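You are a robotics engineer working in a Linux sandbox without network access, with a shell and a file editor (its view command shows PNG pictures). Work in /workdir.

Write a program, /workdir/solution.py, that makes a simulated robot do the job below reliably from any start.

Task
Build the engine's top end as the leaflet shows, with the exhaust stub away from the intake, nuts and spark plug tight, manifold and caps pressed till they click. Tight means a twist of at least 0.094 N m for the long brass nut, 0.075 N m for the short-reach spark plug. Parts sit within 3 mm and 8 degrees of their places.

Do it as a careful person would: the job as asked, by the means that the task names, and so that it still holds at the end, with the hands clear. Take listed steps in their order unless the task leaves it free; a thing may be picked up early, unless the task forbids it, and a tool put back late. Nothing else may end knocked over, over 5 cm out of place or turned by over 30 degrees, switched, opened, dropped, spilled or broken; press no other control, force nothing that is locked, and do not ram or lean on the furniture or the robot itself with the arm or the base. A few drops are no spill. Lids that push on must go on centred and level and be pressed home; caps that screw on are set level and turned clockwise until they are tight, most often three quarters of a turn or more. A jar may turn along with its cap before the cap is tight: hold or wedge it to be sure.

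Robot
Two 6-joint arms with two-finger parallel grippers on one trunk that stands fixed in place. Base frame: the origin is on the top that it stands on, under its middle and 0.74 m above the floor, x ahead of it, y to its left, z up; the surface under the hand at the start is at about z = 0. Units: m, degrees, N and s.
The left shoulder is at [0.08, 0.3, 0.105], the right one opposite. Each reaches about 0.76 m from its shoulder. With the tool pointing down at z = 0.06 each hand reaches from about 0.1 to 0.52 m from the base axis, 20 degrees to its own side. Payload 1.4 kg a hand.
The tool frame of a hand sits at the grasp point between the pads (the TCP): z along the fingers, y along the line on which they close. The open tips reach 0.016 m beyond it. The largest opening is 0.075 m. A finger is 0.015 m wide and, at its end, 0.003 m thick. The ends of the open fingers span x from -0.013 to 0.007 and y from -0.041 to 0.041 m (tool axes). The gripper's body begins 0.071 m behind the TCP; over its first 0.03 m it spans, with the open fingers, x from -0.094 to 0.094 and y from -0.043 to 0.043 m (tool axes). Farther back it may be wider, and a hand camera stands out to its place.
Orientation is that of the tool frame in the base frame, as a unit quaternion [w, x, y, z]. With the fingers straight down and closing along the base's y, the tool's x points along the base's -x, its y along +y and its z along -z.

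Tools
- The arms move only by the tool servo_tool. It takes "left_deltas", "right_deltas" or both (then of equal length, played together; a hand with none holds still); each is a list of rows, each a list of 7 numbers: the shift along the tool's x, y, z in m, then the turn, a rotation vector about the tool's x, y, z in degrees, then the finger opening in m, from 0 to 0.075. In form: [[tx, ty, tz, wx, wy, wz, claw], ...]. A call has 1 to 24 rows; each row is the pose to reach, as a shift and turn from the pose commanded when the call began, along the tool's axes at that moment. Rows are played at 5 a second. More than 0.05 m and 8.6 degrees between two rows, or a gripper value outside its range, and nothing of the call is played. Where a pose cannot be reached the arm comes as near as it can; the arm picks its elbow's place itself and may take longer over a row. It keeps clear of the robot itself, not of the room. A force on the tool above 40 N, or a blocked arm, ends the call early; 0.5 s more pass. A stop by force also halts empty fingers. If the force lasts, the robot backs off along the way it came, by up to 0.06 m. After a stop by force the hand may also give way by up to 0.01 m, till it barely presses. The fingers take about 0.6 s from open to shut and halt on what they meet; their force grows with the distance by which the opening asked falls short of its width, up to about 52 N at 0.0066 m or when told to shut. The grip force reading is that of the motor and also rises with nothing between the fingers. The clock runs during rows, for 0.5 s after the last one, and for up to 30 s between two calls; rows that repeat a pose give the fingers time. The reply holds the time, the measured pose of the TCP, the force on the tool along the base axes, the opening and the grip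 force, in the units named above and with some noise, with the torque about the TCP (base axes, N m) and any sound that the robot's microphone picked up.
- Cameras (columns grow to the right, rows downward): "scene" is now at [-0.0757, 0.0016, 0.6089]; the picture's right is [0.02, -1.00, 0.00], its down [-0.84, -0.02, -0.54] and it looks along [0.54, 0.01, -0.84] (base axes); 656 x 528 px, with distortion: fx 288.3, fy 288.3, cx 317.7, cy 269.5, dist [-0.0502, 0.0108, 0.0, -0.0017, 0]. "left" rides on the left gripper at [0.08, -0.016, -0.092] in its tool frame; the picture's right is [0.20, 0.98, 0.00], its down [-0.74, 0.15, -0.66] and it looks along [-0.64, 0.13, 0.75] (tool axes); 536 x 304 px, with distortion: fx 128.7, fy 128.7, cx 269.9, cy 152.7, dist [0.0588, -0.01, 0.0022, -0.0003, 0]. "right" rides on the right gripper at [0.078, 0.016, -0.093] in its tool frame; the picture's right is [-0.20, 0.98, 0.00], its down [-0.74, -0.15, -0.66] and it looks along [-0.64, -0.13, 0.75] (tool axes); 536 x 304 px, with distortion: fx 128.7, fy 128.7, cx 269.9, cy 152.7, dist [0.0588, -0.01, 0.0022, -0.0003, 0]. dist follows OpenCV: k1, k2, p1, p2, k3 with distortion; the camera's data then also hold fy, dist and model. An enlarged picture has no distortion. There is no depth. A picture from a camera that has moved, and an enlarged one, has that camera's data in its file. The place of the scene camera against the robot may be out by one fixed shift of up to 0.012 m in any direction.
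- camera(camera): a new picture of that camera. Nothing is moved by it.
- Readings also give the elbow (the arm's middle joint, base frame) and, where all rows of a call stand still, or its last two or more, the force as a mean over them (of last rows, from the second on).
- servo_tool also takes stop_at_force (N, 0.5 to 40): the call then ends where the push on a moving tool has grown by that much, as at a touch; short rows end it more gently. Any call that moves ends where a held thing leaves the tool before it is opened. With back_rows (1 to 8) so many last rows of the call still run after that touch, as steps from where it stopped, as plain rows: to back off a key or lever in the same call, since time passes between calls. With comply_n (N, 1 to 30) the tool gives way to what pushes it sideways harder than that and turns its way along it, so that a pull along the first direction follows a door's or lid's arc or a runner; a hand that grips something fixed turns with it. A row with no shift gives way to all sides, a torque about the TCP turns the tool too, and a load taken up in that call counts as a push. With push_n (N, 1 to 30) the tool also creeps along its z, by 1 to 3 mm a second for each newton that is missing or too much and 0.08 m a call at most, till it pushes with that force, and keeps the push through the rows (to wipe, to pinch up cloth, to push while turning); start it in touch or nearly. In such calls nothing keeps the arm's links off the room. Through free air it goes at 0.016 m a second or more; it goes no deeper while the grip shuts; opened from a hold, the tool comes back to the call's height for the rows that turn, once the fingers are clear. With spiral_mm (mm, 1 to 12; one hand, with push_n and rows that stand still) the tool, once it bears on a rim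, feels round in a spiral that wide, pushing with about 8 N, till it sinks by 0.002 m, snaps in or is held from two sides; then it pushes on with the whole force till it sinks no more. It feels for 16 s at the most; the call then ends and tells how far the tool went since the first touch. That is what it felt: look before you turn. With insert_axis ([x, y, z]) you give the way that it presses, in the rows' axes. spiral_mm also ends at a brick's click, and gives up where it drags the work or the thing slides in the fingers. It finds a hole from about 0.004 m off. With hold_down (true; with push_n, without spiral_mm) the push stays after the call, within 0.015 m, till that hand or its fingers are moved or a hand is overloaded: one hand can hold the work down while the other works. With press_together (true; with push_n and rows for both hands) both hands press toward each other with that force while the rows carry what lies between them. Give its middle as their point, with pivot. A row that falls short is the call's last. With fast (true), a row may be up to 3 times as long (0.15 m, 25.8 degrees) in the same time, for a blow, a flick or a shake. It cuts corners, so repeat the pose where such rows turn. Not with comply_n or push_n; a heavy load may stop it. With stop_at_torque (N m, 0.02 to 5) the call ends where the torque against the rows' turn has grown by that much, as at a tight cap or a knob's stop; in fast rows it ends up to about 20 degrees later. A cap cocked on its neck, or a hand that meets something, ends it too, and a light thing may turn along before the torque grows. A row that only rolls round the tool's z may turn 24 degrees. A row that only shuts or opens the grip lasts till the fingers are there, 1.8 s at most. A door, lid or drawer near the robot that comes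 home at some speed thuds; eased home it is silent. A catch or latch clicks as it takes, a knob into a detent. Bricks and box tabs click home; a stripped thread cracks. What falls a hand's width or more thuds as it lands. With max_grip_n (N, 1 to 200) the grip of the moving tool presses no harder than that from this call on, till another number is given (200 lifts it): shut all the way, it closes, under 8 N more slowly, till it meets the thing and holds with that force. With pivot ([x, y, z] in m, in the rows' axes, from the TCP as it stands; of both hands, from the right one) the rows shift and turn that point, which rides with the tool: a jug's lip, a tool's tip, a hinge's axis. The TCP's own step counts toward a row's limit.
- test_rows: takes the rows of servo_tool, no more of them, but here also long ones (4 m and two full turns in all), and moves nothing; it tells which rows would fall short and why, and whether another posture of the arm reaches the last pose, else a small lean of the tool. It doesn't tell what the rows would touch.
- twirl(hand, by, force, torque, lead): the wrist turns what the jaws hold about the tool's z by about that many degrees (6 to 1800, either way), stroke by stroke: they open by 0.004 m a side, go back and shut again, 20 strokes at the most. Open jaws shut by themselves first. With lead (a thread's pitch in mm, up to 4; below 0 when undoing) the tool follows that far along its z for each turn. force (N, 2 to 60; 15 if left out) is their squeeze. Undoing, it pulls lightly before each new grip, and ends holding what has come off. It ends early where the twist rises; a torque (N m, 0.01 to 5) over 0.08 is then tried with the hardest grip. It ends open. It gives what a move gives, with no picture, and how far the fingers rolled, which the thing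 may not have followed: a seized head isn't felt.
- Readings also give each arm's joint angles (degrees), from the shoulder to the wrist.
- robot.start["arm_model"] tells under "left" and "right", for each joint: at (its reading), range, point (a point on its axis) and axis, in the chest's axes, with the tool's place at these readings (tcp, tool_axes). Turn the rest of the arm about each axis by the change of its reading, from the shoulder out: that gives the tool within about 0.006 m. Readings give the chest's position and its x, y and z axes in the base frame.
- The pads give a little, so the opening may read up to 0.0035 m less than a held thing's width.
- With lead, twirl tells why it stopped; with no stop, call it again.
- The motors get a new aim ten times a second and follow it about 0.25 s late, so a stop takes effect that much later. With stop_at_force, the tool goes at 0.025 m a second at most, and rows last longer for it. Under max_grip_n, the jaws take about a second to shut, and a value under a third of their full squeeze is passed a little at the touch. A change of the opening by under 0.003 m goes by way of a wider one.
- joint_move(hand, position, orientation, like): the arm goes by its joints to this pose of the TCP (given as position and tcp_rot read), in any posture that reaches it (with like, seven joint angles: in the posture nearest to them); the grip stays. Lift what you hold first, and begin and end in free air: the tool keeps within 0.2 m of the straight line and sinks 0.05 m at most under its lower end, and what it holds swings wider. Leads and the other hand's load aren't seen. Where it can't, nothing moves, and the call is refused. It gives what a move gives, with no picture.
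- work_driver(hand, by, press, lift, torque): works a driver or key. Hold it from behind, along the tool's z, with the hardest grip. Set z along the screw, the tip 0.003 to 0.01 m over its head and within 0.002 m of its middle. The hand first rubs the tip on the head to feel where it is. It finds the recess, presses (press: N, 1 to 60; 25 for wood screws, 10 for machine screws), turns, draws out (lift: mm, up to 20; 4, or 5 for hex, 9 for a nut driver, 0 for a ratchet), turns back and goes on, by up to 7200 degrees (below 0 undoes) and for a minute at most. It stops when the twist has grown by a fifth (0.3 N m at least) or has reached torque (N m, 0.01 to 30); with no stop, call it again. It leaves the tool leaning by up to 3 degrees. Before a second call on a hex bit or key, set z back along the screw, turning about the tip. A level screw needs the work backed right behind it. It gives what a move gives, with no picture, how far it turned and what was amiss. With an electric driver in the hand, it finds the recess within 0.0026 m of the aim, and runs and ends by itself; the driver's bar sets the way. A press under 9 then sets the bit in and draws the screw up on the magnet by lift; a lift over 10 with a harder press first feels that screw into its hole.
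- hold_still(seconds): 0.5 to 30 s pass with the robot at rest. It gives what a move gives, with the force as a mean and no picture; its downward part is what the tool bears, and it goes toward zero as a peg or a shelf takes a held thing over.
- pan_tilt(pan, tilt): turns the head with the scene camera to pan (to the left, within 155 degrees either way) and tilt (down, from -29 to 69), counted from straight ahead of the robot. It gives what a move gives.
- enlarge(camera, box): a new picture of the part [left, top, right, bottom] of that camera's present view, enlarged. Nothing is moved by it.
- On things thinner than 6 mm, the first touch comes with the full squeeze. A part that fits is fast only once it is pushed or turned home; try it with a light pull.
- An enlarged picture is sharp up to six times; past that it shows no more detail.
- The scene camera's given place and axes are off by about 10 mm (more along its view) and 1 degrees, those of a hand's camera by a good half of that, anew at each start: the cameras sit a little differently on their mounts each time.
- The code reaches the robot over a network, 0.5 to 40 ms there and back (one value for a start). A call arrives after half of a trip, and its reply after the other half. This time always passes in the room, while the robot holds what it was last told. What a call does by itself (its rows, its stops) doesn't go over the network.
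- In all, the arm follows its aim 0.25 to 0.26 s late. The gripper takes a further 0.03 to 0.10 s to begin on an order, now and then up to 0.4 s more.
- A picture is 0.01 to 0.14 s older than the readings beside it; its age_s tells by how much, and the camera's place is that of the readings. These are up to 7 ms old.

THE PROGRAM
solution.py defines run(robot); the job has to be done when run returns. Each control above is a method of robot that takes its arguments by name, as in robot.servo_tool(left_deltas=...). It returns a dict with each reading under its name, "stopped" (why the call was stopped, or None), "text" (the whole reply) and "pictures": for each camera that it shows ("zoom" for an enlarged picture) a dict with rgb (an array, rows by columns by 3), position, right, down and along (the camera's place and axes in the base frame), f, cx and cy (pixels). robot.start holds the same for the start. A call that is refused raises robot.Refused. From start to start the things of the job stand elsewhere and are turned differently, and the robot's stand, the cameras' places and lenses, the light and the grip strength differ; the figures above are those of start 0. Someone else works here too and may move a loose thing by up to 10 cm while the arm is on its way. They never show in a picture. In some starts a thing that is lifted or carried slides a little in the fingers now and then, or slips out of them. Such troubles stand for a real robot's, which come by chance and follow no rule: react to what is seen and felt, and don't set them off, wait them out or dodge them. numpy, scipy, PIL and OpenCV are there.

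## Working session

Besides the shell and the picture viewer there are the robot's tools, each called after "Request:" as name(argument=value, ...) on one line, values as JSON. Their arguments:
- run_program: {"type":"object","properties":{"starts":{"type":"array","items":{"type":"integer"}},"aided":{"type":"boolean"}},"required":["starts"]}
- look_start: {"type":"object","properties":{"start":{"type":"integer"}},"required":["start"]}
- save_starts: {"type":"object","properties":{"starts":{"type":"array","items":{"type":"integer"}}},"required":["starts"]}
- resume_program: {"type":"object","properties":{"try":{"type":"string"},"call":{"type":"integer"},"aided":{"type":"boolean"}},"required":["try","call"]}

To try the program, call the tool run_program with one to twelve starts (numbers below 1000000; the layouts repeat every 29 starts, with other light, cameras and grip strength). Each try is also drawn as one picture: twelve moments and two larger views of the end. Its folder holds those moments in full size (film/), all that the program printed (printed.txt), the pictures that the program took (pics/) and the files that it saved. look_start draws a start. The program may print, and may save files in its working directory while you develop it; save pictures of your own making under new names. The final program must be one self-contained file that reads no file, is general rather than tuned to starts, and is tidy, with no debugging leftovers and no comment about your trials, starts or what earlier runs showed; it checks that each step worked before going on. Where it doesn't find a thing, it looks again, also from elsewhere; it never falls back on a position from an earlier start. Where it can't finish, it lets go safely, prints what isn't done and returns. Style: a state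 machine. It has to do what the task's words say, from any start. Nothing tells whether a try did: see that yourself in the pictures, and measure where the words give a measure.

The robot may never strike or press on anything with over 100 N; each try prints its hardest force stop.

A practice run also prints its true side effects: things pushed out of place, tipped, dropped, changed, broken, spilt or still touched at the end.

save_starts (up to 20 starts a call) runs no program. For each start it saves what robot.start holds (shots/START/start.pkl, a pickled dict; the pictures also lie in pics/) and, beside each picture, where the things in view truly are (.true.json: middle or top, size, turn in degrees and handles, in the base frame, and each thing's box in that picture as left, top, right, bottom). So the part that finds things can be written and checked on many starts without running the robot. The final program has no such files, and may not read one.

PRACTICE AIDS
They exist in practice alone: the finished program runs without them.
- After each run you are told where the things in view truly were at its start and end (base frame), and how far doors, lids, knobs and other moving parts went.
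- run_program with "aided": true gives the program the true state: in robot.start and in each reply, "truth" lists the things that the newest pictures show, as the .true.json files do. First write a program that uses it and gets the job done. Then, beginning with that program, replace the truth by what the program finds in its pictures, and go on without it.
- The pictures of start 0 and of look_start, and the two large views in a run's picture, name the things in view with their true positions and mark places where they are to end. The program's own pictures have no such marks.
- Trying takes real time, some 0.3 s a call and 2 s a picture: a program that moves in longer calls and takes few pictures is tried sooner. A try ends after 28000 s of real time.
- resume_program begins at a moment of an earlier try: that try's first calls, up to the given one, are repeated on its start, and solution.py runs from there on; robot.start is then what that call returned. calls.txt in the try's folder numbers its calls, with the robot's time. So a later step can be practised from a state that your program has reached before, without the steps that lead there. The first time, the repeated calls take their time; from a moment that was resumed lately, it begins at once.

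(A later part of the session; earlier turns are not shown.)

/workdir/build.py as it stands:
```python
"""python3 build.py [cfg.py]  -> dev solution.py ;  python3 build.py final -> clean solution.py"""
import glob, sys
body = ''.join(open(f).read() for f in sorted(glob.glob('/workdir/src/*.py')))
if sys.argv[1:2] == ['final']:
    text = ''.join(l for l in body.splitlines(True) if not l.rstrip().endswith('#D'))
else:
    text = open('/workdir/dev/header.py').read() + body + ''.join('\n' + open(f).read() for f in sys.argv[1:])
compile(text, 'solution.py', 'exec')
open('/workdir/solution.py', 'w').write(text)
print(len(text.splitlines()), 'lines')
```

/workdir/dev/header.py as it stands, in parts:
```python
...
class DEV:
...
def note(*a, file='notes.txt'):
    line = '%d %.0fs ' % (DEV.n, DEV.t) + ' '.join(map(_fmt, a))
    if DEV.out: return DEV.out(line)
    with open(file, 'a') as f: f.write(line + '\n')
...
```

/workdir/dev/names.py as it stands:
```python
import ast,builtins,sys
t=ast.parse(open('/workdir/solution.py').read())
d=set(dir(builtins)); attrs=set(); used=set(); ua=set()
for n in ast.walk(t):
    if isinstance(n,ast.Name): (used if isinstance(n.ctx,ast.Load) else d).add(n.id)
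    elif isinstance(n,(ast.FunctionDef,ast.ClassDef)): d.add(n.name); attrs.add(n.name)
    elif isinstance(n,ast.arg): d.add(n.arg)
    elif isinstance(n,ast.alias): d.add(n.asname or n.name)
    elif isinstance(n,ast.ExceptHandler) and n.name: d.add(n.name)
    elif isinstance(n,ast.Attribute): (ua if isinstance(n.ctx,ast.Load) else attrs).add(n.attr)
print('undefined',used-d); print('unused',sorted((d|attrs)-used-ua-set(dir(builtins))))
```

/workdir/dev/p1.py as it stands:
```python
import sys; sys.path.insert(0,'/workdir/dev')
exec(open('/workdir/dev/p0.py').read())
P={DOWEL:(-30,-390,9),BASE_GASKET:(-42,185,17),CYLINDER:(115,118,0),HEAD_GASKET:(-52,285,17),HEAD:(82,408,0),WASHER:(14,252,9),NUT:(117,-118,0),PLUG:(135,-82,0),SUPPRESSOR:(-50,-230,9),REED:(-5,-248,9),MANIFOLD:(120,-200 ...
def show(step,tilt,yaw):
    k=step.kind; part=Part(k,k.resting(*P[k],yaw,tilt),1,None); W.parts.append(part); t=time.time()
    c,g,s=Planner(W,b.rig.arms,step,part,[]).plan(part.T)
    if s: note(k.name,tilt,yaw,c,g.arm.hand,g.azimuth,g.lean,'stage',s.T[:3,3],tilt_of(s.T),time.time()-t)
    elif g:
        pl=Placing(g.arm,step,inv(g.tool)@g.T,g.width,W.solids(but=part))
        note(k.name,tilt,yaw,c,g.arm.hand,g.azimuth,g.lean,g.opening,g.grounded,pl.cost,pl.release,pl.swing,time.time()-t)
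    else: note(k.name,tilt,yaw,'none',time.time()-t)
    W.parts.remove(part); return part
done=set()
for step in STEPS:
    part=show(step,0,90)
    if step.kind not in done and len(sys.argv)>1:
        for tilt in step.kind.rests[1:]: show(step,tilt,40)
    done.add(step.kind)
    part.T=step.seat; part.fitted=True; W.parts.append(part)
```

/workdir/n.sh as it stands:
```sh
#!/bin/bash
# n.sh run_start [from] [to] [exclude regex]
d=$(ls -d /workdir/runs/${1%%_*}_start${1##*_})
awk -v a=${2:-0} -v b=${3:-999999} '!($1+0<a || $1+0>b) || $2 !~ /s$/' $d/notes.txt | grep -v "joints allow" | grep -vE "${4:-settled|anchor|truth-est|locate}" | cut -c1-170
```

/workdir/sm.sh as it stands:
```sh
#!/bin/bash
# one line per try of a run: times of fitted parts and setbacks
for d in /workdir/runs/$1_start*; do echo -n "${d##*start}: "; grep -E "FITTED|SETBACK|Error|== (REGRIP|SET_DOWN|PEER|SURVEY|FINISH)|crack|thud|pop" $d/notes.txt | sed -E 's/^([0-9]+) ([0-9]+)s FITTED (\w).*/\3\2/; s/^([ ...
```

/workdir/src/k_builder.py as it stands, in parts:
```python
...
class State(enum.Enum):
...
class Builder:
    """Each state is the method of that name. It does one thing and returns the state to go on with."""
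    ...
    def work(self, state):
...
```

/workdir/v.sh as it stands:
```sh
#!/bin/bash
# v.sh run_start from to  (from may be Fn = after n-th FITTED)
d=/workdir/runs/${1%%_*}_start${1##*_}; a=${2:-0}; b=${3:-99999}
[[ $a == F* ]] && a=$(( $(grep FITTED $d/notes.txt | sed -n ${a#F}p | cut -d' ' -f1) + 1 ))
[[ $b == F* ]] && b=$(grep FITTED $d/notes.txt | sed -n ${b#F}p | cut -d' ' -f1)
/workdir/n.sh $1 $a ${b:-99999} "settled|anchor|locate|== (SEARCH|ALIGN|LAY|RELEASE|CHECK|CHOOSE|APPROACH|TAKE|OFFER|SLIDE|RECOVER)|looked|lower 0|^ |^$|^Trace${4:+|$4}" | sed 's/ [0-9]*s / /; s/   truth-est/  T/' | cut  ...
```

```bash
cd /workdir && cat > dev/cfg.py <<'E'
def run(robot):
    b = Builder(robot); DEV.limit = 4200
    try:
        b.work(State.WAKE)
    except Exception: note(traceback.format_exc()); print(traceback.format_exc()[-200:])
E
python3 build.py dev/cfg.py; python3 dev/names.py; python3 dev/sv.py 015_9 015_4 015_16; python3 dev/p1.py | tail -12 | cut -c1-200; free -m; du -sh marks runs; df -h /workdir | tail -1
```

```text
2538 lines
undefined set()
unused ['__add__', '__init__', '__radd__', 'align', 'approach', 'check', 'choose', 'extra', 'finish', 'io', 'marks', 'offer', 'peer', 'persistent_id', 'persistent_load', 'regrip', 'restore', 'screw', 'survey', 'tag', 'take', 'wake']
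015_9 27s missing {} | spark plug 0.49 d13 t0/4 u0.1 SUR ; dowel 0.41 d162 t91/0 u1.1 SUR
015_4 33s missing {} | dowel 0.46 d462 t87/0 u0.9 SEA
015_16 32s missing {} | dowel 0.41 d162 t90/0 u0.3 SUR
0 0s washer 0 90 3.28 left 270 -15 29.00 True 0.39 2 (0, 0) 2.76
0 0s washer 0 90 3.71 left 270 -20 29.00 True 0.53 2 (0, 0) 3.22
0 0s washer 0 90 3.72 left 270 -20 29.00 True 0.54 2 (0, 0) 3.17
0 0s nut 0 90 2.83 right 300 -25 27.00 False 2.23 0 (54, 54) 0.64
0 0s nut 0 90 3.06 right 300 -25 27.00 False 2.46 0 (48, 54) 0.69
0 0s nut 0 90 3.30 right 300 -30 27.00 False 2.47 0 (60, 48) 0.70
0 0s nut 0 90 2.45 right 300 -25 27.00 False 1.85 0 (66, 54) 0.72
0 0s spark plug 0 90 2.85 right 300 -25 35.00 False 2.24 0 (60, 48) 0.72
0 0s suppressor cap 0 90 1.62 right 285 -30 34.00 False 0.80 0 (0, 0) 0.32
0 0s reed valve 0 90 0.20 right 315 0 35.00 False 0.18 0 (0, 0) 0.85
0 0s manifold 0 90 0.26 right 285 0 41.20 False 0.14 0 (0, 0) 0.59
0 0s red cap 0 90 0.23 right 210 0 49.00 False 0.18 0 (0, 0) 0.39
               total        used        free      shared  buff/cache   available
Mem:            3984         336        3434          13         460        3648
Swap:              0           0           0
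708M	marks
2.0G	runs
/dev/vda        252G  4.8G   77G   6% /
```

View /workdir/tmp/a.png

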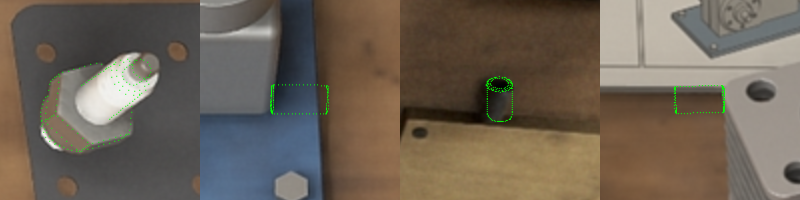

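Request:
run_program(starts=[5,6,7,8,11,13,14,15], aided=true)

```text
start 5: the program ran to its end; ended at 971 s after 525 calls; force stops 0; side effects: none; picture: runs/017_start5/film.png
truly, at the start (base frame, m): hollow dowel middle [0.064, -0.069, 0.01], turned 32.0 degrees; hollow dowel middle [0.41, 0.155, 0.01], turned 163.0 degrees; green base gasket middle [0.257, 0.28, 0.018], turned -90.0 degrees; finned cylinder middle [0.429, 0.274, 0.028], turned -180.0 degrees; copper head gasket middle [0.258, 0.39, 0.018], turned -90.0 degrees; cylinder head middle [0.419, 0.474, 0.012], turned -84.0 degrees; thick head washer middle [0.333, 0.415, 0.011], turned -88.0 degrees; thick head washer middle [0.31, 0.352, 0.011], turned -89.0 degrees; thick head washer middle [0.329, 0.294, 0.011], turned -94.0 degrees; thick head washer middle [0.331, 0.25, 0.011], turned -90.0 degrees; reed valve middle [0.482, 0.004, 0.018], turned -22.0 degrees; long brass nut middle [0.426, 0.077, 0.009], turned 52.0 degrees; long brass nut middle [0.229, -0.366, 0.009], turned 86.0 degrees; long brass nut middle [0.199, 0.04, 0.009], turned 40.0 degrees; long brass nut middle [0.092, -0.141, 0.009], turned -131.0 degrees; short-reach spark plug middle [0.257, -0.125, 0.043], turned 58.0 degrees
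truly, at the end (base frame, m): hollow dowel middle [0.29, 0.131, 0.089], turned -122.0 degrees; green base gasket middle [0.311, 0.105, 0.085], turned -91.0 degrees; finned cylinder middle [0.31, 0.112, 0.113], turned -90.0 degrees; copper head gasket middle [0.31, 0.106, 0.142], turned 90.0 degrees; cylinder head middle [0.31, 0.104, 0.154], turned 90.0 degrees; thick head washer middle [0.291, 0.079, 0.168], turned -105.0 degrees; thick head washer middle [0.33, 0.079, 0.168], turned -146.0 degrees; thick head washer middle [0.291, 0.131, 0.168], turned -146.0 degrees; thick head washer middle [0.33, 0.131, 0.168], turned -120.0 degrees; reed valve middle [0.482, 0.004, 0.018], turned -22.0 degrees; long brass nut middle [0.29, 0.131, 0.178], turned 96.0 degrees; long brass nut middle [0.229, -0.366, 0.009], turned 86.0 degrees; long brass nut middle [0.33, 0.079, 0.178], turned 32.0 degrees; long brass nut middle [0.092, -0.141, 0.009], turned -131.0 degrees; short-reach spark plug middle [0.257, -0.125, 0.043], turned 58.0 degrees; orange suppressor cap middle [0.335, -0.044, 0.022], turned -131.0 degrees
Not done (a pose is out of reach): nut, nut, spark plug, suppressor cap, reed valve, manifold, red cap

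start 6: the program ran to its end; ended at 2294 s after 1428 calls; force stops 1, the hardest at 40 N; side effects: te dust is still touched; picture: runs/017_start6/film.png
truly, at the start (base frame, m): hollow dowel middle [0.342, -0.332, 0.019], turned -151.0 degrees; hollow dowel middle [0.321, -0.36, 0.019], turned -40.0 degrees; green base gasket middle [0.287, 0.134, 0.018], turned -89.0 degrees; finned cylinder middle [0.461, -0.183, 0.028], turned 94.0 degrees; copper head gasket middle [0.258, 0.24, 0.018], turned -90.0 degrees; cylinder head middle [0.536, 0.256, 0.012], turned 29.0 degrees; thick head washer middle [0.345, 0.257, 0.019], turned -90.0 degrees; thick head washer middle [0.328, 0.223, 0.011], turned -89.0 degrees; thick head washer middle [0.345, 0.145, 0.019], turned -91.0 degrees; thick head washer middle [0.345, 0.115, 0.019], turned -89.0 degrees; reed valve middle [0.514, -0.316, 0.018], turned 86.0 degrees; long brass nut middle [0.135, -0.07, 0.009], turned 160.0 degrees; long brass nut middle [0.196, -0.12, 0.009], turned 23.0 degrees; long brass nut middle [0.193, -0.028, 0.009], turned 2.0 degrees; short-reach spark plug middle [0.435, -0.329, 0.034], turned -160.0 degrees; orange suppressor cap middle [0.35, -0.206, 0.022], turned 175.0 degrees
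truly, at the end (base frame, m): green base gasket middle [0.31, -0.045, 0.085], turned -91.0 degrees; finned cylinder middle [0.311, -0.037, 0.113], turned -90.0 degrees; copper head gasket middle [0.31, -0.045, 0.142], turned -90.0 degrees; cylinder head middle [0.31, -0.045, 0.154], turned -90.0 degrees; thick head washer middle [0.29, -0.019, 0.168], turned -42.0 degrees; thick head washer middle [0.291, -0.071, 0.168], turned -129.0 degrees; thick head washer middle [0.33, -0.019, 0.168], turned -49.0 degrees; thick head washer middle [0.33, -0.071, 0.168], turned -61.0 degrees; long brass nut middle [0.33, -0.071, 0.178], turned 116.0 degrees; long brass nut middle [0.29, -0.019, 0.178], turned -5.0 degrees; long brass nut middle [0.29, -0.071, 0.178], turned -10.0 degrees; long brass nut middle [0.33, -0.019, 0.178], turned -67.0 degrees; short-reach spark plug middle [0.31, -0.045, 0.188], turned -105.0 degrees; orange suppressor cap middle [0.31, -0.045, 0.206], turned -163.0 degrees; intake manifold middle [0.309, -0.128, 0.106], turned 130.0 degrees; red dust cap middle [0.309, -0.128, 0.12], turned -26.0 degrees
 os.path.exists('/workdir/STOP'): raise TimeoutError('dev limit')
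                                                                              ^^^^^^^^^^^^^^^^^^^^^^^^^^^^^^^
TimeoutError: dev limit

start 7: the program ran to its end; ended at 2190 s after 1321 calls; force stops 3, the hardest at 40 N; side effects: te dust is still touched; picture: runs/017_start7/film.png
truly, at the start (base frame, m): hollow dowel middle [0.182, -0.038, 0.01], turned -90.0 degrees; hollow dowel middle [0.148, 0.126, 0.01], turned -169.0 degrees; green base gasket middle [0.26, 0.286, 0.018], turned -87.0 degrees; finned cylinder middle [0.452, 0.245, 0.028], turned -137.0 degrees; copper head gasket middle [0.258, 0.39, 0.018], turned -90.0 degrees; cylinder head middle [0.444, 0.362, 0.012], turned 118.0 degrees; thick head washer middle [0.315, 0.412, 0.011], turned -89.0 degrees; thick head washer middle [0.333, 0.365, 0.011], turned -89.0 degrees; thick head washer middle [0.33, 0.294, 0.011], turned -93.0 degrees; thick head washer middle [0.345, 0.263, 0.019], turned -90.0 degrees; reed valve middle [0.222, -0.352, 0.018], turned -112.0 degrees; long brass nut middle [0.364, -0.338, 0.009], turned -116.0 degrees; long brass nut middle [0.294, -0.233, 0.018], turned 129.0 degrees; long brass nut middle [0.416, -0.064, 0.009], turned 77.0 degrees; long brass nut middle [0.094, -0.172, 0.009], turned -115.0 degrees; short-reach spark plug middle [0.162, 0.001, 0.034], turned -134.0 degrees
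truly, at the end (base frame, m): green base gasket middle [0.31, 0.105, 0.085], turned -89.0 degrees; finned cylinder middle [0.31, 0.113, 0.113], turned -91.0 degrees; copper head gasket middle [0.31, 0.106, 0.142], turned -90.0 degrees; cylinder head middle [0.31, 0.105, 0.154], turned -91.0 degrees; thick head washer middle [0.329, 0.079, 0.168], turned -143.0 degrees; thick head washer middle [0.29, 0.079, 0.168], turned -108.0 degrees; thick head washer middle [0.33, 0.131, 0.168], turned -137.0 degrees; thick head washer middle [0.29, 0.131, 0.168], turned -33.0 degrees; reed valve middle [0.31, 0.023, 0.078], turned -92.0 degrees; long brass nut middle [0.33, 0.131, 0.178], turned 126.0 degrees; long brass nut middle [0.33, 0.079, 0.178], turned 93.0 degrees; long brass nut middle [0.29, 0.079, 0.178], turned -93.0 degrees; short-reach spark plug middle [0.31, 0.105, 0.188], turned -121.0 degrees; orange suppressor cap middle [0.31, 0.105, 0.206], turned -138.0 degrees; intake manifold middle [0.31, 0.022, 0.111], turned 92.0 degrees; red dust cap middle [0.31, 0.022, 0.124], turned -69.0 degrees
 os.path.exists('/workdir/STOP'): raise TimeoutError('dev limit')
                                                                              ^^^^^^^^^^^^^^^^^^^^^^^^^^^^^^^
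TimeoutError: dev limit

start 8: the program ran to its end; ended at 516 s after 339 calls; force stops 0; side effects: none; picture: runs/017_start8/film.png
truly, at the start (base frame, m): hollow dowel middle [0.498, -0.169, 0.01], turned 168.0 degrees; hollow dowel middle [0.294, -0.332, 0.019], turned -117.0 degrees; green base gasket middle [0.257, 0.137, 0.018], turned -92.0 degrees; finned cylinder middle [0.44, 0.123, 0.028], turned 163.0 degrees; copper head gasket middle [0.258, 0.24, 0.018], turned -90.0 degrees; cylinder head middle [0.09, 0.13, 0.012], turned -120.0 degrees; thick head washer middle [0.331, 0.268, 0.011], turned -86.0 degrees; thick head washer middle [0.33, 0.198, 0.011], turned -84.0 degrees; thick head washer middle [0.311, 0.15, 0.011], turned -87.0 degrees; thick head washer middle [0.345, 0.113, 0.019], turned -90.0 degrees; reed valve middle [0.268, -0.486, 0.018], turned -77.0 degrees; long brass nut middle [0.408, -0.064, 0.009], turned 30.0 degrees; long brass nut middle [0.629, -0.369, 0.009], turned 75.0 degrees; long brass nut middle [0.449, -0.307, 0.009], turned 19.0 degrees; long brass nut middle [0.22, -0.16, 0.009], turned 141.0 degrees; short-reach spark plug middle [0.488, -0.341, 0.034], turned -173.0 degrees
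truly, at the end (base frame, m): hollow dowel middle [0.29, -0.019, 0.089], turned -119.0 degrees; finned cylinder middle [0.31, -0.037, 0.113], turned -90.0 degrees; copper head gasket middle [0.31, -0.045, 0.142], turned -90.0 degrees; cylinder head middle [0.09, 0.13, 0.012], turned -120.0 degrees; thick head washer middle [0.331, 0.268, 0.011], turned -86.0 degrees; thick head washer middle [0.33, 0.198, 0.011], turned -84.0 degrees; thick head washer middle [0.311, 0.15, 0.011], turned -87.0 degrees; thick head washer middle [0.345, 0.113, 0.019], turned -90.0 degrees; reed valve middle [0.268, -0.486, 0.018], turned -77.0 degrees; long brass nut middle [0.408, -0.064, 0.009], turned 30.0 degrees; long brass nut middle [0.629, -0.369, 0.009], turned 75.0 degrees; long brass nut middle [0.449, -0.307, 0.009], turned 19.0 degrees; long brass nut middle [0.22, -0.16, 0.009], turned 141.0 degrees; short-reach spark plug middle [0.488, -0.341, 0.034], turned -173.0 degrees; orange suppressor cap middle [0.426, -0.134, 0.022], turned -144.0 degrees; intake manifold middle [0.117, -0.157, 0.017], turned 143.0 degrees
Not done (a pose is out of reach): head, washer, washer, washer, washer, nut, nut, nut, nut, spark plug, suppressor cap, reed valve, manifold, red cap

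start 11: the program ran to its end; ended at 1365 s after 686 calls; force stops 0; side effects: none; picture: runs/017_start11/film.png
truly, at the start (base frame, m): hollow dowel middle [0.21, 0.114, 0.01], turned 129.0 degrees; hollow dowel middle [0.341, -0.27, 0.019], turned 29.0 degrees; green base gasket middle [0.257, 0.23, 0.018], turned -90.0 degrees; finned cylinder middle [0.389, 0.436, 0.028], turned 8.0 degrees; copper head gasket middle [0.284, 0.333, 0.018], turned -86.0 degrees; cylinder head middle [0.523, 0.38, 0.012], turned 65.0 degrees; thick head washer middle [0.345, 0.357, 0.019], turned -90.0 degrees; thick head washer middle [0.345, 0.309, 0.019], turned -90.0 degrees; thick head washer middle [0.332, 0.25, 0.011], turned -86.0 degrees; thick head washer middle [0.345, 0.213, 0.019], turned -90.0 degrees; reed valve middle [0.37, -0.059, 0.026], turned 36.0 degrees; long brass nut middle [0.198, 0.021, 0.009], turned -107.0 degrees; long brass nut middle [0.448, -0.25, 0.009], turned 82.0 degrees; long brass nut middle [0.162, -0.12, 0.009], turned 167.0 degrees; short-reach spark plug middle [0.423, 0.02, 0.034], turned 82.0 degrees; orange suppressor cap middle [0.427, -0.032, 0.022], turned 78.0 degrees
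truly, at the end (base frame, m): finned cylinder middle [0.311, 0.062, 0.113], turned -90.0 degrees; copper head gasket middle [0.31, 0.055, 0.142], turned 89.0 degrees; cylinder head middle [0.311, 0.055, 0.154], turned -90.0 degrees; thick head washer middle [0.291, 0.081, 0.168], turned 128.0 degrees; thick head washer middle [0.331, 0.081, 0.168], turned -55.0 degrees; thick head washer middle [0.291, 0.029, 0.168], turned 5.0 degrees; thick head washer middle [0.33, 0.029, 0.168], turned -44.0 degrees; reed valve middle [0.37, -0.059, 0.026], turned 36.0 degrees; long brass nut middle [0.33, 0.029, 0.178], turned -92.0 degrees; long brass nut middle [0.33, 0.081, 0.178], turned 127.0 degrees; long brass nut middle [0.29, 0.081, 0.178], turned -155.0 degrees; short-reach spark plug middle [0.423, 0.02, 0.034], turned 82.0 degrees; orange suppressor cap middle [0.427, -0.032, 0.022], turned 78.0 degrees; intake manifold middle [0.13, -0.192, 0.017], turned 153.0 degrees; red dust cap middle [0.498, -0.204, 0.006], turned 10.0 degrees; top end leaflet middle [0.569, 0.054, 0.133], turned -94.0 degrees
Not done (a pose is out of reach): nut, spark plug, suppressor cap, reed valve, manifold, red cap

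start 13: the program ran to its end; ended at 689 s after 388 calls; force stops 0; side effects: none; picture: runs/017_start13/film.png
truly, at the start (base frame, m): hollow dowel middle [0.296, -0.328, 0.019], turned 82.0 degrees; hollow dowel middle [0.143, -0.092, 0.01], turned -159.0 degrees; green base gasket middle [0.257, 0.13, 0.018], turned -90.0 degrees; finned cylinder middle [0.468, 0.312, 0.028], turned -24.0 degrees; copper head gasket middle [0.259, 0.238, 0.018], turned -87.0 degrees; cylinder head middle [0.42, 0.084, 0.012], turned -151.0 degrees; thick head washer middle [0.332, 0.256, 0.011], turned -84.0 degrees; thick head washer middle [0.313, 0.148, 0.011], turned -93.0 degrees; thick head washer middle [0.345, 0.161, 0.019], turned -90.0 degrees; thick head washer middle [0.345, 0.113, 0.019], turned -90.0 degrees; reed valve middle [0.439, -0.197, 0.018], turned -154.0 degrees; long brass nut middle [0.194, -0.116, 0.009], turned -153.0 degrees; long brass nut middle [0.363, -0.321, 0.018], turned 12.0 degrees; long brass nut middle [0.31, -0.47, 0.009], turned -174.0 degrees; short-reach spark plug middle [0.204, -0.047, 0.034], turned 177.0 degrees; orange suppressor cap middle [0.158, -0.227, 0.022], turned 26.0 degrees
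truly, at the end (base frame, m): green base gasket middle [0.311, -0.044, 0.085], turned -90.0 degrees; finned cylinder middle [0.31, -0.038, 0.113], turned -90.0 degrees; copper head gasket middle [0.31, -0.045, 0.142], turned -90.0 degrees; cylinder head middle [0.42, 0.084, 0.012], turned -151.0 degrees; thick head washer middle [0.332, 0.256, 0.011], turned -84.0 degrees; thick head washer middle [0.313, 0.148, 0.011], turned -93.0 degrees; thick head washer middle [0.345, 0.161, 0.019], turned -90.0 degrees; thick head washer middle [0.345, 0.113, 0.019], turned -90.0 degrees; reed valve middle [0.439, -0.197, 0.018], turned -154.0 degrees; long brass nut middle [0.136, -0.349, 0.009], turned 6.0 degrees; long brass nut middle [0.194, -0.116, 0.009], turned -153.0 degrees; long brass nut middle [0.363, -0.321, 0.018], turned 12.0 degrees; long brass nut middle [0.31, -0.47, 0.009], turned -174.0 degrees; short-reach spark plug middle [0.204, -0.047, 0.034], turned 177.0 degrees; orange suppressor cap middle [0.158, -0.227, 0.022], turned 26.0 degrees; intake manifold middle [0.477, -0.391, 0.017], turned 49.0 degrees
Not done (the part is nowhere to be seen): head, washer, washer, washer, washer, nut, nut, nut, nut, spark plug, suppressor cap, reed valve, manifold, red cap

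start 14: the program ran to its end; ended at 1259 s after 738 calls; force stops 0; side effects: none; picture: runs/017_start14/film.png
truly, at the start (base frame, m): hollow dowel middle [0.377, -0.241, 0.01], turned 23.0 degrees; hollow dowel middle [0.055, -0.084, 0.01], turned 160.0 degrees; green base gasket middle [0.233, 0.23, 0.018], turned -91.0 degrees; finned cylinder middle [0.407, 0.186, 0.028], turned 70.0 degrees; copper head gasket middle [0.227, 0.338, 0.018], turned -93.0 degrees; cylinder head middle [0.506, 0.369, 0.012], turned 139.0 degrees; thick head washer middle [0.296, 0.351, 0.019], turned -89.0 degrees; thick head washer middle [0.295, 0.309, 0.019], turned -90.0 degrees; thick head washer middle [0.295, 0.261, 0.019], turned -90.0 degrees; thick head washer middle [0.295, 0.213, 0.019], turned -90.0 degrees; reed valve middle [0.412, -0.112, 0.018], turned -79.0 degrees; long brass nut middle [0.465, -0.367, 0.009], turned -17.0 degrees; long brass nut middle [0.329, -0.097, 0.009], turned 30.0 degrees; long brass nut middle [0.264, -0.244, 0.018], turned 127.0 degrees; long brass nut middle [0.121, 0.0, 0.009], turned 13.0 degrees; short-reach spark plug middle [0.399, 0.019, 0.034], turned -79.0 degrees
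truly, at the end (base frame, m): green base gasket middle [0.261, 0.056, 0.085], turned -90.0 degrees; finned cylinder middle [0.261, 0.062, 0.113], turned -90.0 degrees; copper head gasket middle [0.26, 0.055, 0.142], turned 90.0 degrees; cylinder head middle [0.26, 0.055, 0.154], turned 90.0 degrees; thick head washer middle [0.24, 0.029, 0.168], turned -80.0 degrees; thick head washer middle [0.24, 0.081, 0.168], turned -44.0 degrees; thick head washer middle [0.281, 0.081, 0.168], turned -50.0 degrees; thick head washer middle [0.281, 0.029, 0.168], turned -60.0 degrees; reed valve middle [0.114, 0.004, 0.011], turned -61.0 degrees; long brass nut middle [0.28, 0.081, 0.178], turned 5.0 degrees; long brass nut middle [0.24, 0.081, 0.178], turned 85.0 degrees; long brass nut middle [0.24, 0.029, 0.178], turned 126.0 degrees; long brass nut middle [0.28, 0.029, 0.178], turned 28.0 degrees; short-reach spark plug middle [0.26, 0.055, 0.188], turned -15.0 degrees; orange suppressor cap middle [0.26, 0.055, 0.206], turned -22.0 degrees; intake manifold middle [0.426, -0.041, 0.017], turned -17.0 degrees
Not done (there is no clear way): reed valve, manifold, red cap

start 15: the program ran to its end; ended at 1828 s after 1046 calls; force stops 1, the hardest at 40 N; side effects: none; picture: runs/017_start15/film.png
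truly, at the start (base frame, m): hollow dowel middle [0.419, -0.326, 0.01], turned -39.0 degrees; hollow dowel middle [0.318, -0.208, 0.01], turned -155.0 degrees; green base gasket middle [0.28, 0.133, 0.018], turned -89.0 degrees; finned cylinder middle [0.171, -0.038, 0.028], turned 53.0 degrees; copper head gasket middle [0.277, 0.229, 0.018], turned -88.0 degrees; cylinder head middle [0.417, 0.083, 0.012], turned -79.0 degrees; thick head washer middle [0.345, 0.257, 0.019], turned -90.0 degrees; thick head washer middle [0.345, 0.209, 0.019], turned -90.0 degrees; thick head washer middle [0.333, 0.171, 0.011], turned -88.0 degrees; thick head washer middle [0.345, 0.113, 0.019], turned -90.0 degrees; long brass nut middle [0.488, -0.214, 0.009], turned 44.0 degrees; long brass nut middle [0.437, -0.012, 0.009], turned 148.0 degrees; long brass nut middle [0.387, -0.181, 0.009], turned 49.0 degrees; long brass nut middle [0.104, -0.119, 0.009], turned -63.0 degrees; short-reach spark plug middle [0.439, -0.112, 0.034], turned 25.0 degrees; orange suppressor cap middle [0.249, -0.093, 0.03], turned 90.0 degrees
truly, at the end (base frame, m): green base gasket middle [0.31, -0.045, 0.085], turned -89.0 degrees; finned cylinder middle [0.311, -0.037, 0.113], turned -90.0 degrees; copper head gasket middle [0.31, -0.045, 0.142], turned -91.0 degrees; cylinder head middle [0.311, -0.045, 0.154], turned -90.0 degrees; thick head washer middle [0.33, -0.02, 0.168], turned -62.0 degrees; thick head washer middle [0.291, -0.019, 0.168], turned 178.0 degrees; thick head washer middle [0.298, -0.065, 0.168], turned -20.0 degrees; thick head washer middle [0.33, -0.071, 0.168], turned -64.0 degrees; long brass nut middle [0.29, -0.019, 0.178], turned 58.0 degrees; long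 brass nut middle [0.33, -0.019, 0.178], turned 52.0 degrees; long brass nut middle [0.33, -0.071, 0.178], turned 60.0 degrees; long brass nut middle [0.29, -0.071, 0.178], turned -82.0 degrees; short-reach spark plug middle [0.311, -0.045, 0.188], turned 15.0 degrees; orange suppressor cap middle [0.311, -0.045, 0.206], turned 88.0 degrees; intake manifold middle [0.31, -0.127, 0.091], turned -30.0 degrees; red dust cap middle [0.31, -0.127, 0.105], turned 147.0 degrees
```

```bash
cd /workdir; ./sm.sh 017
```

```text
11: d141 d181 <130 SET_DOWN> b244 c275 h304 h334 w387 w431 w474 [362 fingers missed the part] [364 a pose is out of reach] [373 fingers missed the part] [375 a pose is out of reach] [385 fingers missed the part] [393 fingers missed the part] [395 a pose is out of reach] [407 fingers missed the part] [409 a pose is out of reach] [417 fingers missed the part] [419 a pose is out of reach] [435 fingers missed the part] w841 n971 n1108 n1239 [642 a pose is out of reach] [645 a pose is out of reach] [649 a pose is out of reach] [653 a pose is out of reach] [655 a pose is out of reach] [659 a pose is out of reach] [661 a pose is out of reach] [665 a pose is out of reach] [667 a pose is out of reach] [671 a pose is out of reach] [675 a pose is out of reach] [677 a pose is out of reach] [681 a pose is out of reach] [683 a pose is out of reach] <683 FINISH> wall 2285 cpu 423
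13: d128 d163 b198 c229 h262 [207 part isn't where it was seen] <207 SURVEY> [323 part isn't where it was seen] <323 SURVEY> <386 FINISH> wall 1124 cpu 204
14: d121 d162 b203 c239 h269 h295 w330 w398 w428 <367 SET_DOWN> w517 n638 n779 n909 n1030 s1131 s1165 <728 SET_DOWN> [737 there is no clear way] [737 there is no clear way] [737 there is no clear way] [737 there is no clear way] [737 there is no clear way] [737 there is no clear way] [737 there is no clear way] [737 there is no clear way] [737 there is no clear way] [737 there is no clear way] [737 there is no clear way] [737 there is no clear way] [737 there is no clear way] <737 FINISH> wall 2293 cpu 370
15: d105 <162 SET_DOWN> d319 b377 <309 SET_DOWN> c451 h491 h533 w595 w650 w702 [553 fingers missed the part] [564 fingers missed the part] [580 fingers missed the part] [582 a pose is out of reach] [595 fingers missed the part] [605 fingers missed the part] [615 stopped in row 1 (left hand): the ] [623 fingers missed the part] w1084 n1214 n1362 n1493 n1614 s1712 s1742 r1772 m1799 r1821 <1044 FINISH> wall 3157 cpu 402
5: d167 d222 b255 <181 SET_DOWN> c304 h334 h364 w411 w462 w512 [339 fingers missed the part] [348 fingers missed the part] [357 fingers missed the part] w662 n785 n908 [492 a pose is out of reach] [495 a pose is out of reach] [498 a pose is out of reach] [500 a pose is out of reach] [502 a pose is out of reach] [504 a pose is out of reach] [506 a pose is out of reach] [508 a pose is out of reach] [510 a pose is out of reach] [512 a pose is out of reach] [514 a pose is out of reach] [516 a pose is out of reach] [518 a pose is out of reach] [520 a pose is out of reach] <520 FINISH> wall 1588 cpu 290
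6: d198 d244 <199 REGRIP> [202 fingers missed the part] b319 c365 h395 h431 w460 w497 [360 fingers missed the part] <362 SURVEY> w565 [406 fingers missed the part] w692 n828 n951 n1083 n1208 s1309 s1338 <769 SET_DOWN> <795 SET_DOWN> <818 SET_DOWN> r1529 m1556 {905 pop} <1017 SET_DOWN> <1160 SET_DOWN> <1302 SET_DOWN> [1309 stopped in row 2 (right hand): the]     if time.time() - DEV.wall > DEV.limit or os.path.exists('/workdir/ TimeoutError: dev limit wall 4220 cpu 274
7: d152 d197 b233 <196 SET_DOWN> c283 h319 h357 w404 w444 w485 [365 stopped in row 1 (left hand): the ] [375 fingers missed the part] [383 fingers missed the part] [393 fingers missed the part] [402 stopped in row 1 (left hand): the ] w698 n830 n984 n1120 [613 a pose is out of reach] [623 a pose is out of reach] n1288 s1395 s1430 r1457 [782 part isn't where it was seen] <782 SURVEY> [924 stopped in row 3 (right hand): the] <929 REGRIP> m1681 {963 pop} <968 REGRIP> <1088 SET_DOWN> <1228 SET_DOWN>     if time.time() - DEV.wall > DEV.limit or os.path.exists('/workdir/ TimeoutError: dev limit wall 4228 cpu 326
8: d127 d167 b210 [160 part isn't where it was seen] <160 SURVEY> c445 h472 [302 a pose is out of reach] [308 a pose is out of reach] [312 a pose is out of reach] [314 a pose is out of reach] [316 a pose is out of reach] [318 a pose is out of reach] [320 a pose is out of reach] [322 a pose is out of reach] [324 a pose is out of reach] [326 a pose is out of reach] [328 a pose is out of reach] [330 a pose is out of reach] [332 a pose is out of reach] [338 a pose is out of reach] <338 FINISH> wall 821 cpu 146
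```

```bash
cd /workdir && for s in 5 8 11 7 15; do grep -h "out of reach, app" runs/017_start$s/notes.txt | sed -E "s/ [0-9]+s !! \{'(\w+) hand out of reach, approached as far as the arm can': .row [0-9]+ / \1 /" | cut -c1-130 | awk -F'[:;]' '{if($2!=p)print; p=$2}' | head -5; echo; done; ./v.sh 017_6 900 912; awk '$1>=900 && $1<=908' runs/017_start6/log.txt | cut -c1-130;  ./v.sh 017_7 918 975; awk '$1>=958 && $1<=966' runs/017_start7/log.txt | cut -c1-130
```

```text
491 left (row 1: the arm would meet the robot's body; short by 0.003 m and 0.0 degrees)"}

301 left (row 2: the arm would meet the robot's body; short by 0.004 m and 0.0 degrees)"}

363 left (row 1: the arm can't take that pose from this posture; short by 0.0 m and 3.0 degrees)"}
641 right (row 6: the arm would meet the robot's body; short by 0.012 m and 0.0 degrees)"}

613 right (row 1: the arm would meet the robot's body; short by 0.004 m and 1.0 degrees)"}

581 right (row 1: the arm can't take that pose from this posture; short by 0.0 m and 5.0 degrees)"}

901 == PRESS red cap
903 press 6 0 [0.76 -0.68 0.88 -0.08 -0.09 0.03]
904 press 10 0 [0.84 -1.22 -0.23 -0.24 -0.14 0.03]
905 !! {'heard': 'snap, pop'}
905 press 14 0 [0.52 -0.87 -2.15 -0.24 -0.15 0.13]
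906 press 4 3 [1.01 -0.65 -0.33 0.28 -0.50 0.11]
907 press 12 0 [0.85 -1.08 -1.38 -0.04 -0.38 0.08]
908 press 15 1.50 [0.84 -1.07 -1.84 -0.32 -0.25 0.20]
909 press 20 0 [0.55 -1.17 -2.52 -0.38 -0.11 0.10]
911 placing 0.13 -0.00 0 (0, 0)
TimeoutError: dev limit
900 1573s servo_tool right 1 {} [307.0 -121.1 129.9] F [0.70 1.40 0.80] M [0.02 0.06 0.00] w 33.30 50.10 wall 2831 cpu 248
901 1573s servo_tool right 1 {} [308.1 -121.8 129.7] F [-6.10 -0.70 -1.80] M [-0.05 -0.06 -0.07] w 33.30 49.70 wall 2833 cpu 248
902 1574s servo_tool right 2 {} [308.9 -122.0 120.9] F [1.40 1.30 1.20] M [-0.03 0.02 -0.03] w 33.30 50.00 wall 2834 cpu 248
903 1576s servo_tool right 3 {} [309.0 -122.4 118.1] F [2.10 1.40 5.40] M [-0.07 0.00 0.03] w 33.30 49.90 wall 2836 cpu 248
904 1576s servo_tool right 2 {} [308.7 -122.4 117.1] F [0.20 0.90 9.40] M [-0.02 0.00 0.00] w 33.30 49.40 wall 2838 cpu 248
905 1577s servo_tool right 2 {} [307.9 -121.4 115.6] F [2.30 1.70 15.4] M [-0.12 0.13 0.00] w 33.30 49.80 wall 2840 cpu 248
906 1581s servo_tool right 17 {} [308.8 -122.2 117.0] F [-2.10 0.20 3.60] M [-0.07 0.03 -0.01] w 33.30 50.00 wall 2847 cpu 248
907 1582s servo_tool right 3 {} [308.2 -121.9 115.9] F [-0.50 0.10 11.6] M [-0.14 0.13 0.03] w 33.30 49.60 wall 2849 cpu 248
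908 1586s servo_tool right 15 {} [308.7 -122.4 115.5] F [-0.50 0.40 13.3] M [-0.10 0.10 0.03] w 33.30 49.80 wall 2857 cpu 248
918 lower 3 [0.60 1.75 10.6 0.98 -0.57 0.35]
920 lower 4 [0.62 0.63 10.7 1.32 -0.37 0.16]
921 press 6 0 [0.02 0.43 9.74 0.36 0.28 0.21]
922 press 10 0 [-0.14 -0.44 8.45 0.25 0.22 0.19]
923 !! {'stopped': 'stopped in row 3 (right hand): the force on the tool passed its limit at 40 N (the readings are from after the stop); th
924 SETBACK stopped in row 3 (right hand): the force on the tool passed its limit at 40 N (the readings are from after the stop); the comman
924 released [-0.55 0.42 7.72 0.34 0.46 0.23]
929 check manifold 0.68 [0.70 0.00 0.66] [0.34 -0.45 1.66 -0.09 -0.04 -0.08] home 0.68
929 == REGRIP manifold
932 == PRESS manifold
933 !! {'heard': 'snap'}
933 press 6 0 [0.03 1.32 3.62 1.39 -0.00 0.24]
934 released [-1.86 -1.31 0.74 0.63 0.63 0.24]
939 check manifold 0.67 [0.71 0.00 0.64] [-0.03 -0.22 0.60 -0.03 -0.11 -0.51] home 0.67
939 FITTED manifold
939 plan 0.73 left -10 spare 14 shallow 0 slide 0 lift -2.5 bite 5.9 tips 39.6 False [-163.7 -212.1 5.78] None
942 refind red cap 0.77 [-0.50 -0.42 0.94] z 0.91 tilt 0.21 unrest 0.95
942 plan 0.75 left -10 spare 14 shallow 0 slide 0 lift -3.4 bite 5.9 tips 39.7 False [-164.2 -212.5 6.72] None
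946 closed 33.80 [-0.30 -0.49 0.71 -0.12 -0.23 0.38]
948 placing 0.14 30.00 0 (0, 0)
955 inspect 0.64 [0.58 0.55 0.74] [-0.13 0.12 -0.93 -0.42 -0.04 0.14]
955 placing 0.15 30.00 0 (0, 0)
958 == PRESS red cap
960 press 6 0 [-0.05 0.25 1.80 0.49 0.34 0.38]
961 press 10 0 [-0.12 0.34 0.81 0.43 0.29 0.38]
962 !! {'heard': 'snap'}
962 press 14 0 [-0.69 -0.25 -0.58 0.36 0.21 0.26]
963 !! {'heard': 'pop'}
963 released [-0.02 -0.98 1.95 0.18 0.04 0.25]
968 check red cap 0.65 [0.73 0.61 0.72] [-0.11 0.10 0.20 -0.09 0.01 -0.23] home 0.65
968 == REGRIP red cap
971 == PRESS red cap
972 press 6 0 [-0.12 0.96 -0.64 0.28 0.18 0.41]
973 press 10 0 [-0.60 1.02 -1.11 0.19 0.10 0.37]
974 press 14 0 [-0.66 0.97 -1.21 0.22 0.08 0.42]
975 press 4 3 [-0.48 -0.04 -0.12 0.36 0.14 0.23]
TimeoutError: dev limit
958 1706s servo_tool left 1 {} [317.5 37.6 128.5] F [-0.70 0.20 -0.80] M [0.03 -0.04 0.02] w 33.80 51.90 wall 3340 cpu 309
959 1708s servo_tool left 2 {} [316.7 36.8 123.8] F [0.80 -1.30 0.90] M [0.00 0.00 0.03] w 33.80 51.90 wall 3341 cpu 309
960 1708s servo_tool left 2 {} [316.3 36.5 120.0] F [-2.10 1.40 2.00] M [-0.07 -0.05 0.02] w 33.80 51.40 wall 3343 cpu 309
961 1710s servo_tool left 3 {} [316.2 36.4 119.6] F [0.30 -1.40 9.60] M [-0.02 0.00 0.01] w 33.80 51.30 wall 3344 cpu 309
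962 1710s servo_tool left 2 {} [315.3 35.5 118.2] F [-5.00 4.30 7.80] M [-0.12 -0.20 -0.08] w 33.80 52.30 wall 3346 cpu 309
963 1713s servo_tool left 8 {} [316.4 35.5 120.2] F [-1.00 1.10 -1.10] M [-0.03 -0.03 0.01] w 41.80 0.10 wall 3349 cpu 309
964 1714s servo_tool left 3 {'max_grip_n': 200} [315.9 36.3 120.8] F [0.80 0.10 -0.10] M [-0.03 -0.01 0.00] w 41.60 0.00 wall 3350
965 1715s servo_tool left 2 {} [316.7 37.3 137.1] F [-4.20 4.20 -3.40] M [-0.06 -0.06 0.02] w 41.60 0.10 wall 3351 cpu 309
```

```bash
cd /workdir && ./v.sh 017_7 776 918 "anchor|T \[" | grep -v "^8[0-8]" ; awk '$1>=907 && $1<=924' runs/017_start7/log.txt | cut -c1-110; grep -c looked runs/017_start7/notes.txt
```

```text
780 check reed valve 0.68 [0.69 0.00 0.69] [-0.02 0.02 0.55 -0.25 -0.69 -0.18] home 0.68
780   T [0.09 0.49 0.26] z [60.0 95.0] tilt 0 yaw -91.00
780 FITTED reed valve
780 plan 0.80 right -20 spare 14 shallow 0 slide 0 lift -22.0 bite 7.0 tips 40.0 False [142.9 -300.0 17.0] None
782 refind manifold 0.07 [0.17 0.11 -0.06] z -0.06 tilt 0.08 unrest 0.06
782 SETBACK the part isn't where it was seen
782 == SURVEY manifold
796 found manifold 0.71 [126.0 -358.9 17.0] 2.59 0.06
796 plan 0.78 right -20 spare 14 shallow 0 slide 0 lift -22.0 bite 7.0 tips 40.0 False [126.0 -358.9 17.0] None
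798 refind manifold 0.73 [-0.43 0.15 0.02] z -0.02 tilt 0.16 unrest 0.03
798 plan 0.78 right -20 spare 14 shallow 0 slide 0 lift -22.0 bite 7.0 tips 40.0 False [125.6 -358.8 17.0] None
890 lower 2 [0.24 1.57 10.7 0.87 -0.39 -0.06]
893 lower 3 [1.24 -1.79 6.11 0.38 -0.25 0.14]
894 press 6 0 [-0.28 -2.19 5.37 -0.01 -0.02 0.17]
895 press 10 0 [-1.69 -1.70 4.35 0.08 0.40 0.29]
896 press 14 0 [-1.77 -1.39 2.57 0.21 0.38 0.48]
897 press 4 3 [-0.47 -1.33 4.63 0.60 0.27 0.34]
898 press 12 0 [-0.91 -2.08 3.81 0.25 0.51 0.49]
899 press 15 1.50 [-2.32 -2.10 3.15 0.01 0.58 0.78]
900 press 20 0 [-2.32 -2.00 1.19 0.24 0.67 0.75]
902 placing 0.42 90.00 0 (0, 0)
905 inspect 0.68 [0.66 0.00 0.63] [0.02 -0.03 0.06 0.05 0.15 -0.08]
905 placing 0.43 90.00 0 (0, 0)
907 == PRESS manifold
912 lower 1 [1.35 2.01 10.8 0.91 -0.46 0.01]
915 lower 2 [1.56 0.83 10.8 0.91 -0.47 0.19]
918 lower 3 [0.60 1.75 10.6 0.98 -0.57 0.35]
TimeoutError: dev limit
907 1632s servo_tool right 1 {} [312.5 20.8 139.9] F [0.80 1.00 0.30] M [0.03 0.02 0.08] w 27.30 51.90 wall 31
908 1633s servo_tool right 3 {} [312.2 21.1 127.2] F [-0.20 1.40 2.90] M [-0.07 0.08 0.02] w 27.30 52.10 wall 
909 1634s servo_tool right 2 {} [311.6 21.1 127.1] F [2.40 2.00 6.10] M [-0.16 0.05 0.02] w 27.30 52.10 wall 3
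910 1635s servo_tool right 1 {} [309.9 18.5 128.2] F [-2.30 -3.30 -1.30] M [0.03 0.00 -0.01] w 27.30 52.30 wal
911 1635s servo_tool right 1 {} [312.8 21.8 128.6] F [-2.80 -2.80 -2.10] M [0.08 0.02 -0.02] w 27.30 52.10 wal
912 1640s servo_tool right 22 {} [313.4 22.3 127.4] F [-1.40 -1.50 1.60] M [-0.02 0.01 -0.02] w 27.30 52.10 wa
913 1641s servo_tool right 1 {} [313.4 22.2 127.6] F [-1.90 -2.10 -1.70] M [0.04 0.00 -0.01] w 27.30 51.60 wal
914 1642s servo_tool right 1 {} [313.3 22.1 129.1] F [-0.90 -2.70 -2.80] M [0.04 0.00 0.04] w 27.30 52.30 wall
915 1647s servo_tool right 22 {} [313.8 21.0 127.4] F [-0.60 -1.10 1.00] M [0.05 0.02 -0.02] w 27.30 51.70 wal
916 1648s servo_tool right 1 {} [312.3 20.1 130.7] F [-2.40 -2.60 -2.00] M [0.03 -0.03 0.00] w 27.30 51.80 wal
917 1648s servo_tool right 1 {} [311.7 20.6 130.6] F [1.10 0.40 2.50] M [-0.04 0.07 0.07] w 27.30 51.60 wall 3
918 1653s servo_tool right 22 {} [312.9 21.8 127.2] F [2.20 3.20 3.50] M [-0.04 0.05 0.04] w 27.30 51.70 wall 
919 1654s servo_tool right 1 {} [312.9 20.3 127.9] F [-0.30 -0.90 -1.70] M [0.03 0.00 0.04] w 27.30 52.20 wall
920 1659s servo_tool right 22 {} [313.1 20.4 127.2] F [-1.20 -0.40 2.30] M [0.00 0.02 0.05] w 27.30 52.00 wall
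921 1660s servo_tool right 3 {} [312.9 20.8 126.4] F [-0.90 -1.50 4.50] M [0.10 -0.02 0.06] w 27.30 51.80 wall
922 1661s servo_tool right 3 {} [313.1 19.9 125.8] F [-5.10 -4.50 7.10] M [-0.05 -0.07 -0.06] w 27.30 51.90 wa
923 1663s servo_tool right 3 {} [313.2 20.4 125.0] F [0.90 0.80 0.10] M [0.03 0.01 0.01] w 27.30 52.20 wall 32
924 1664s joint_move right 0 {'hand': 'right', 'position': [0.3132, 0.020400000000000074, 0.12500000000000003]
0
```

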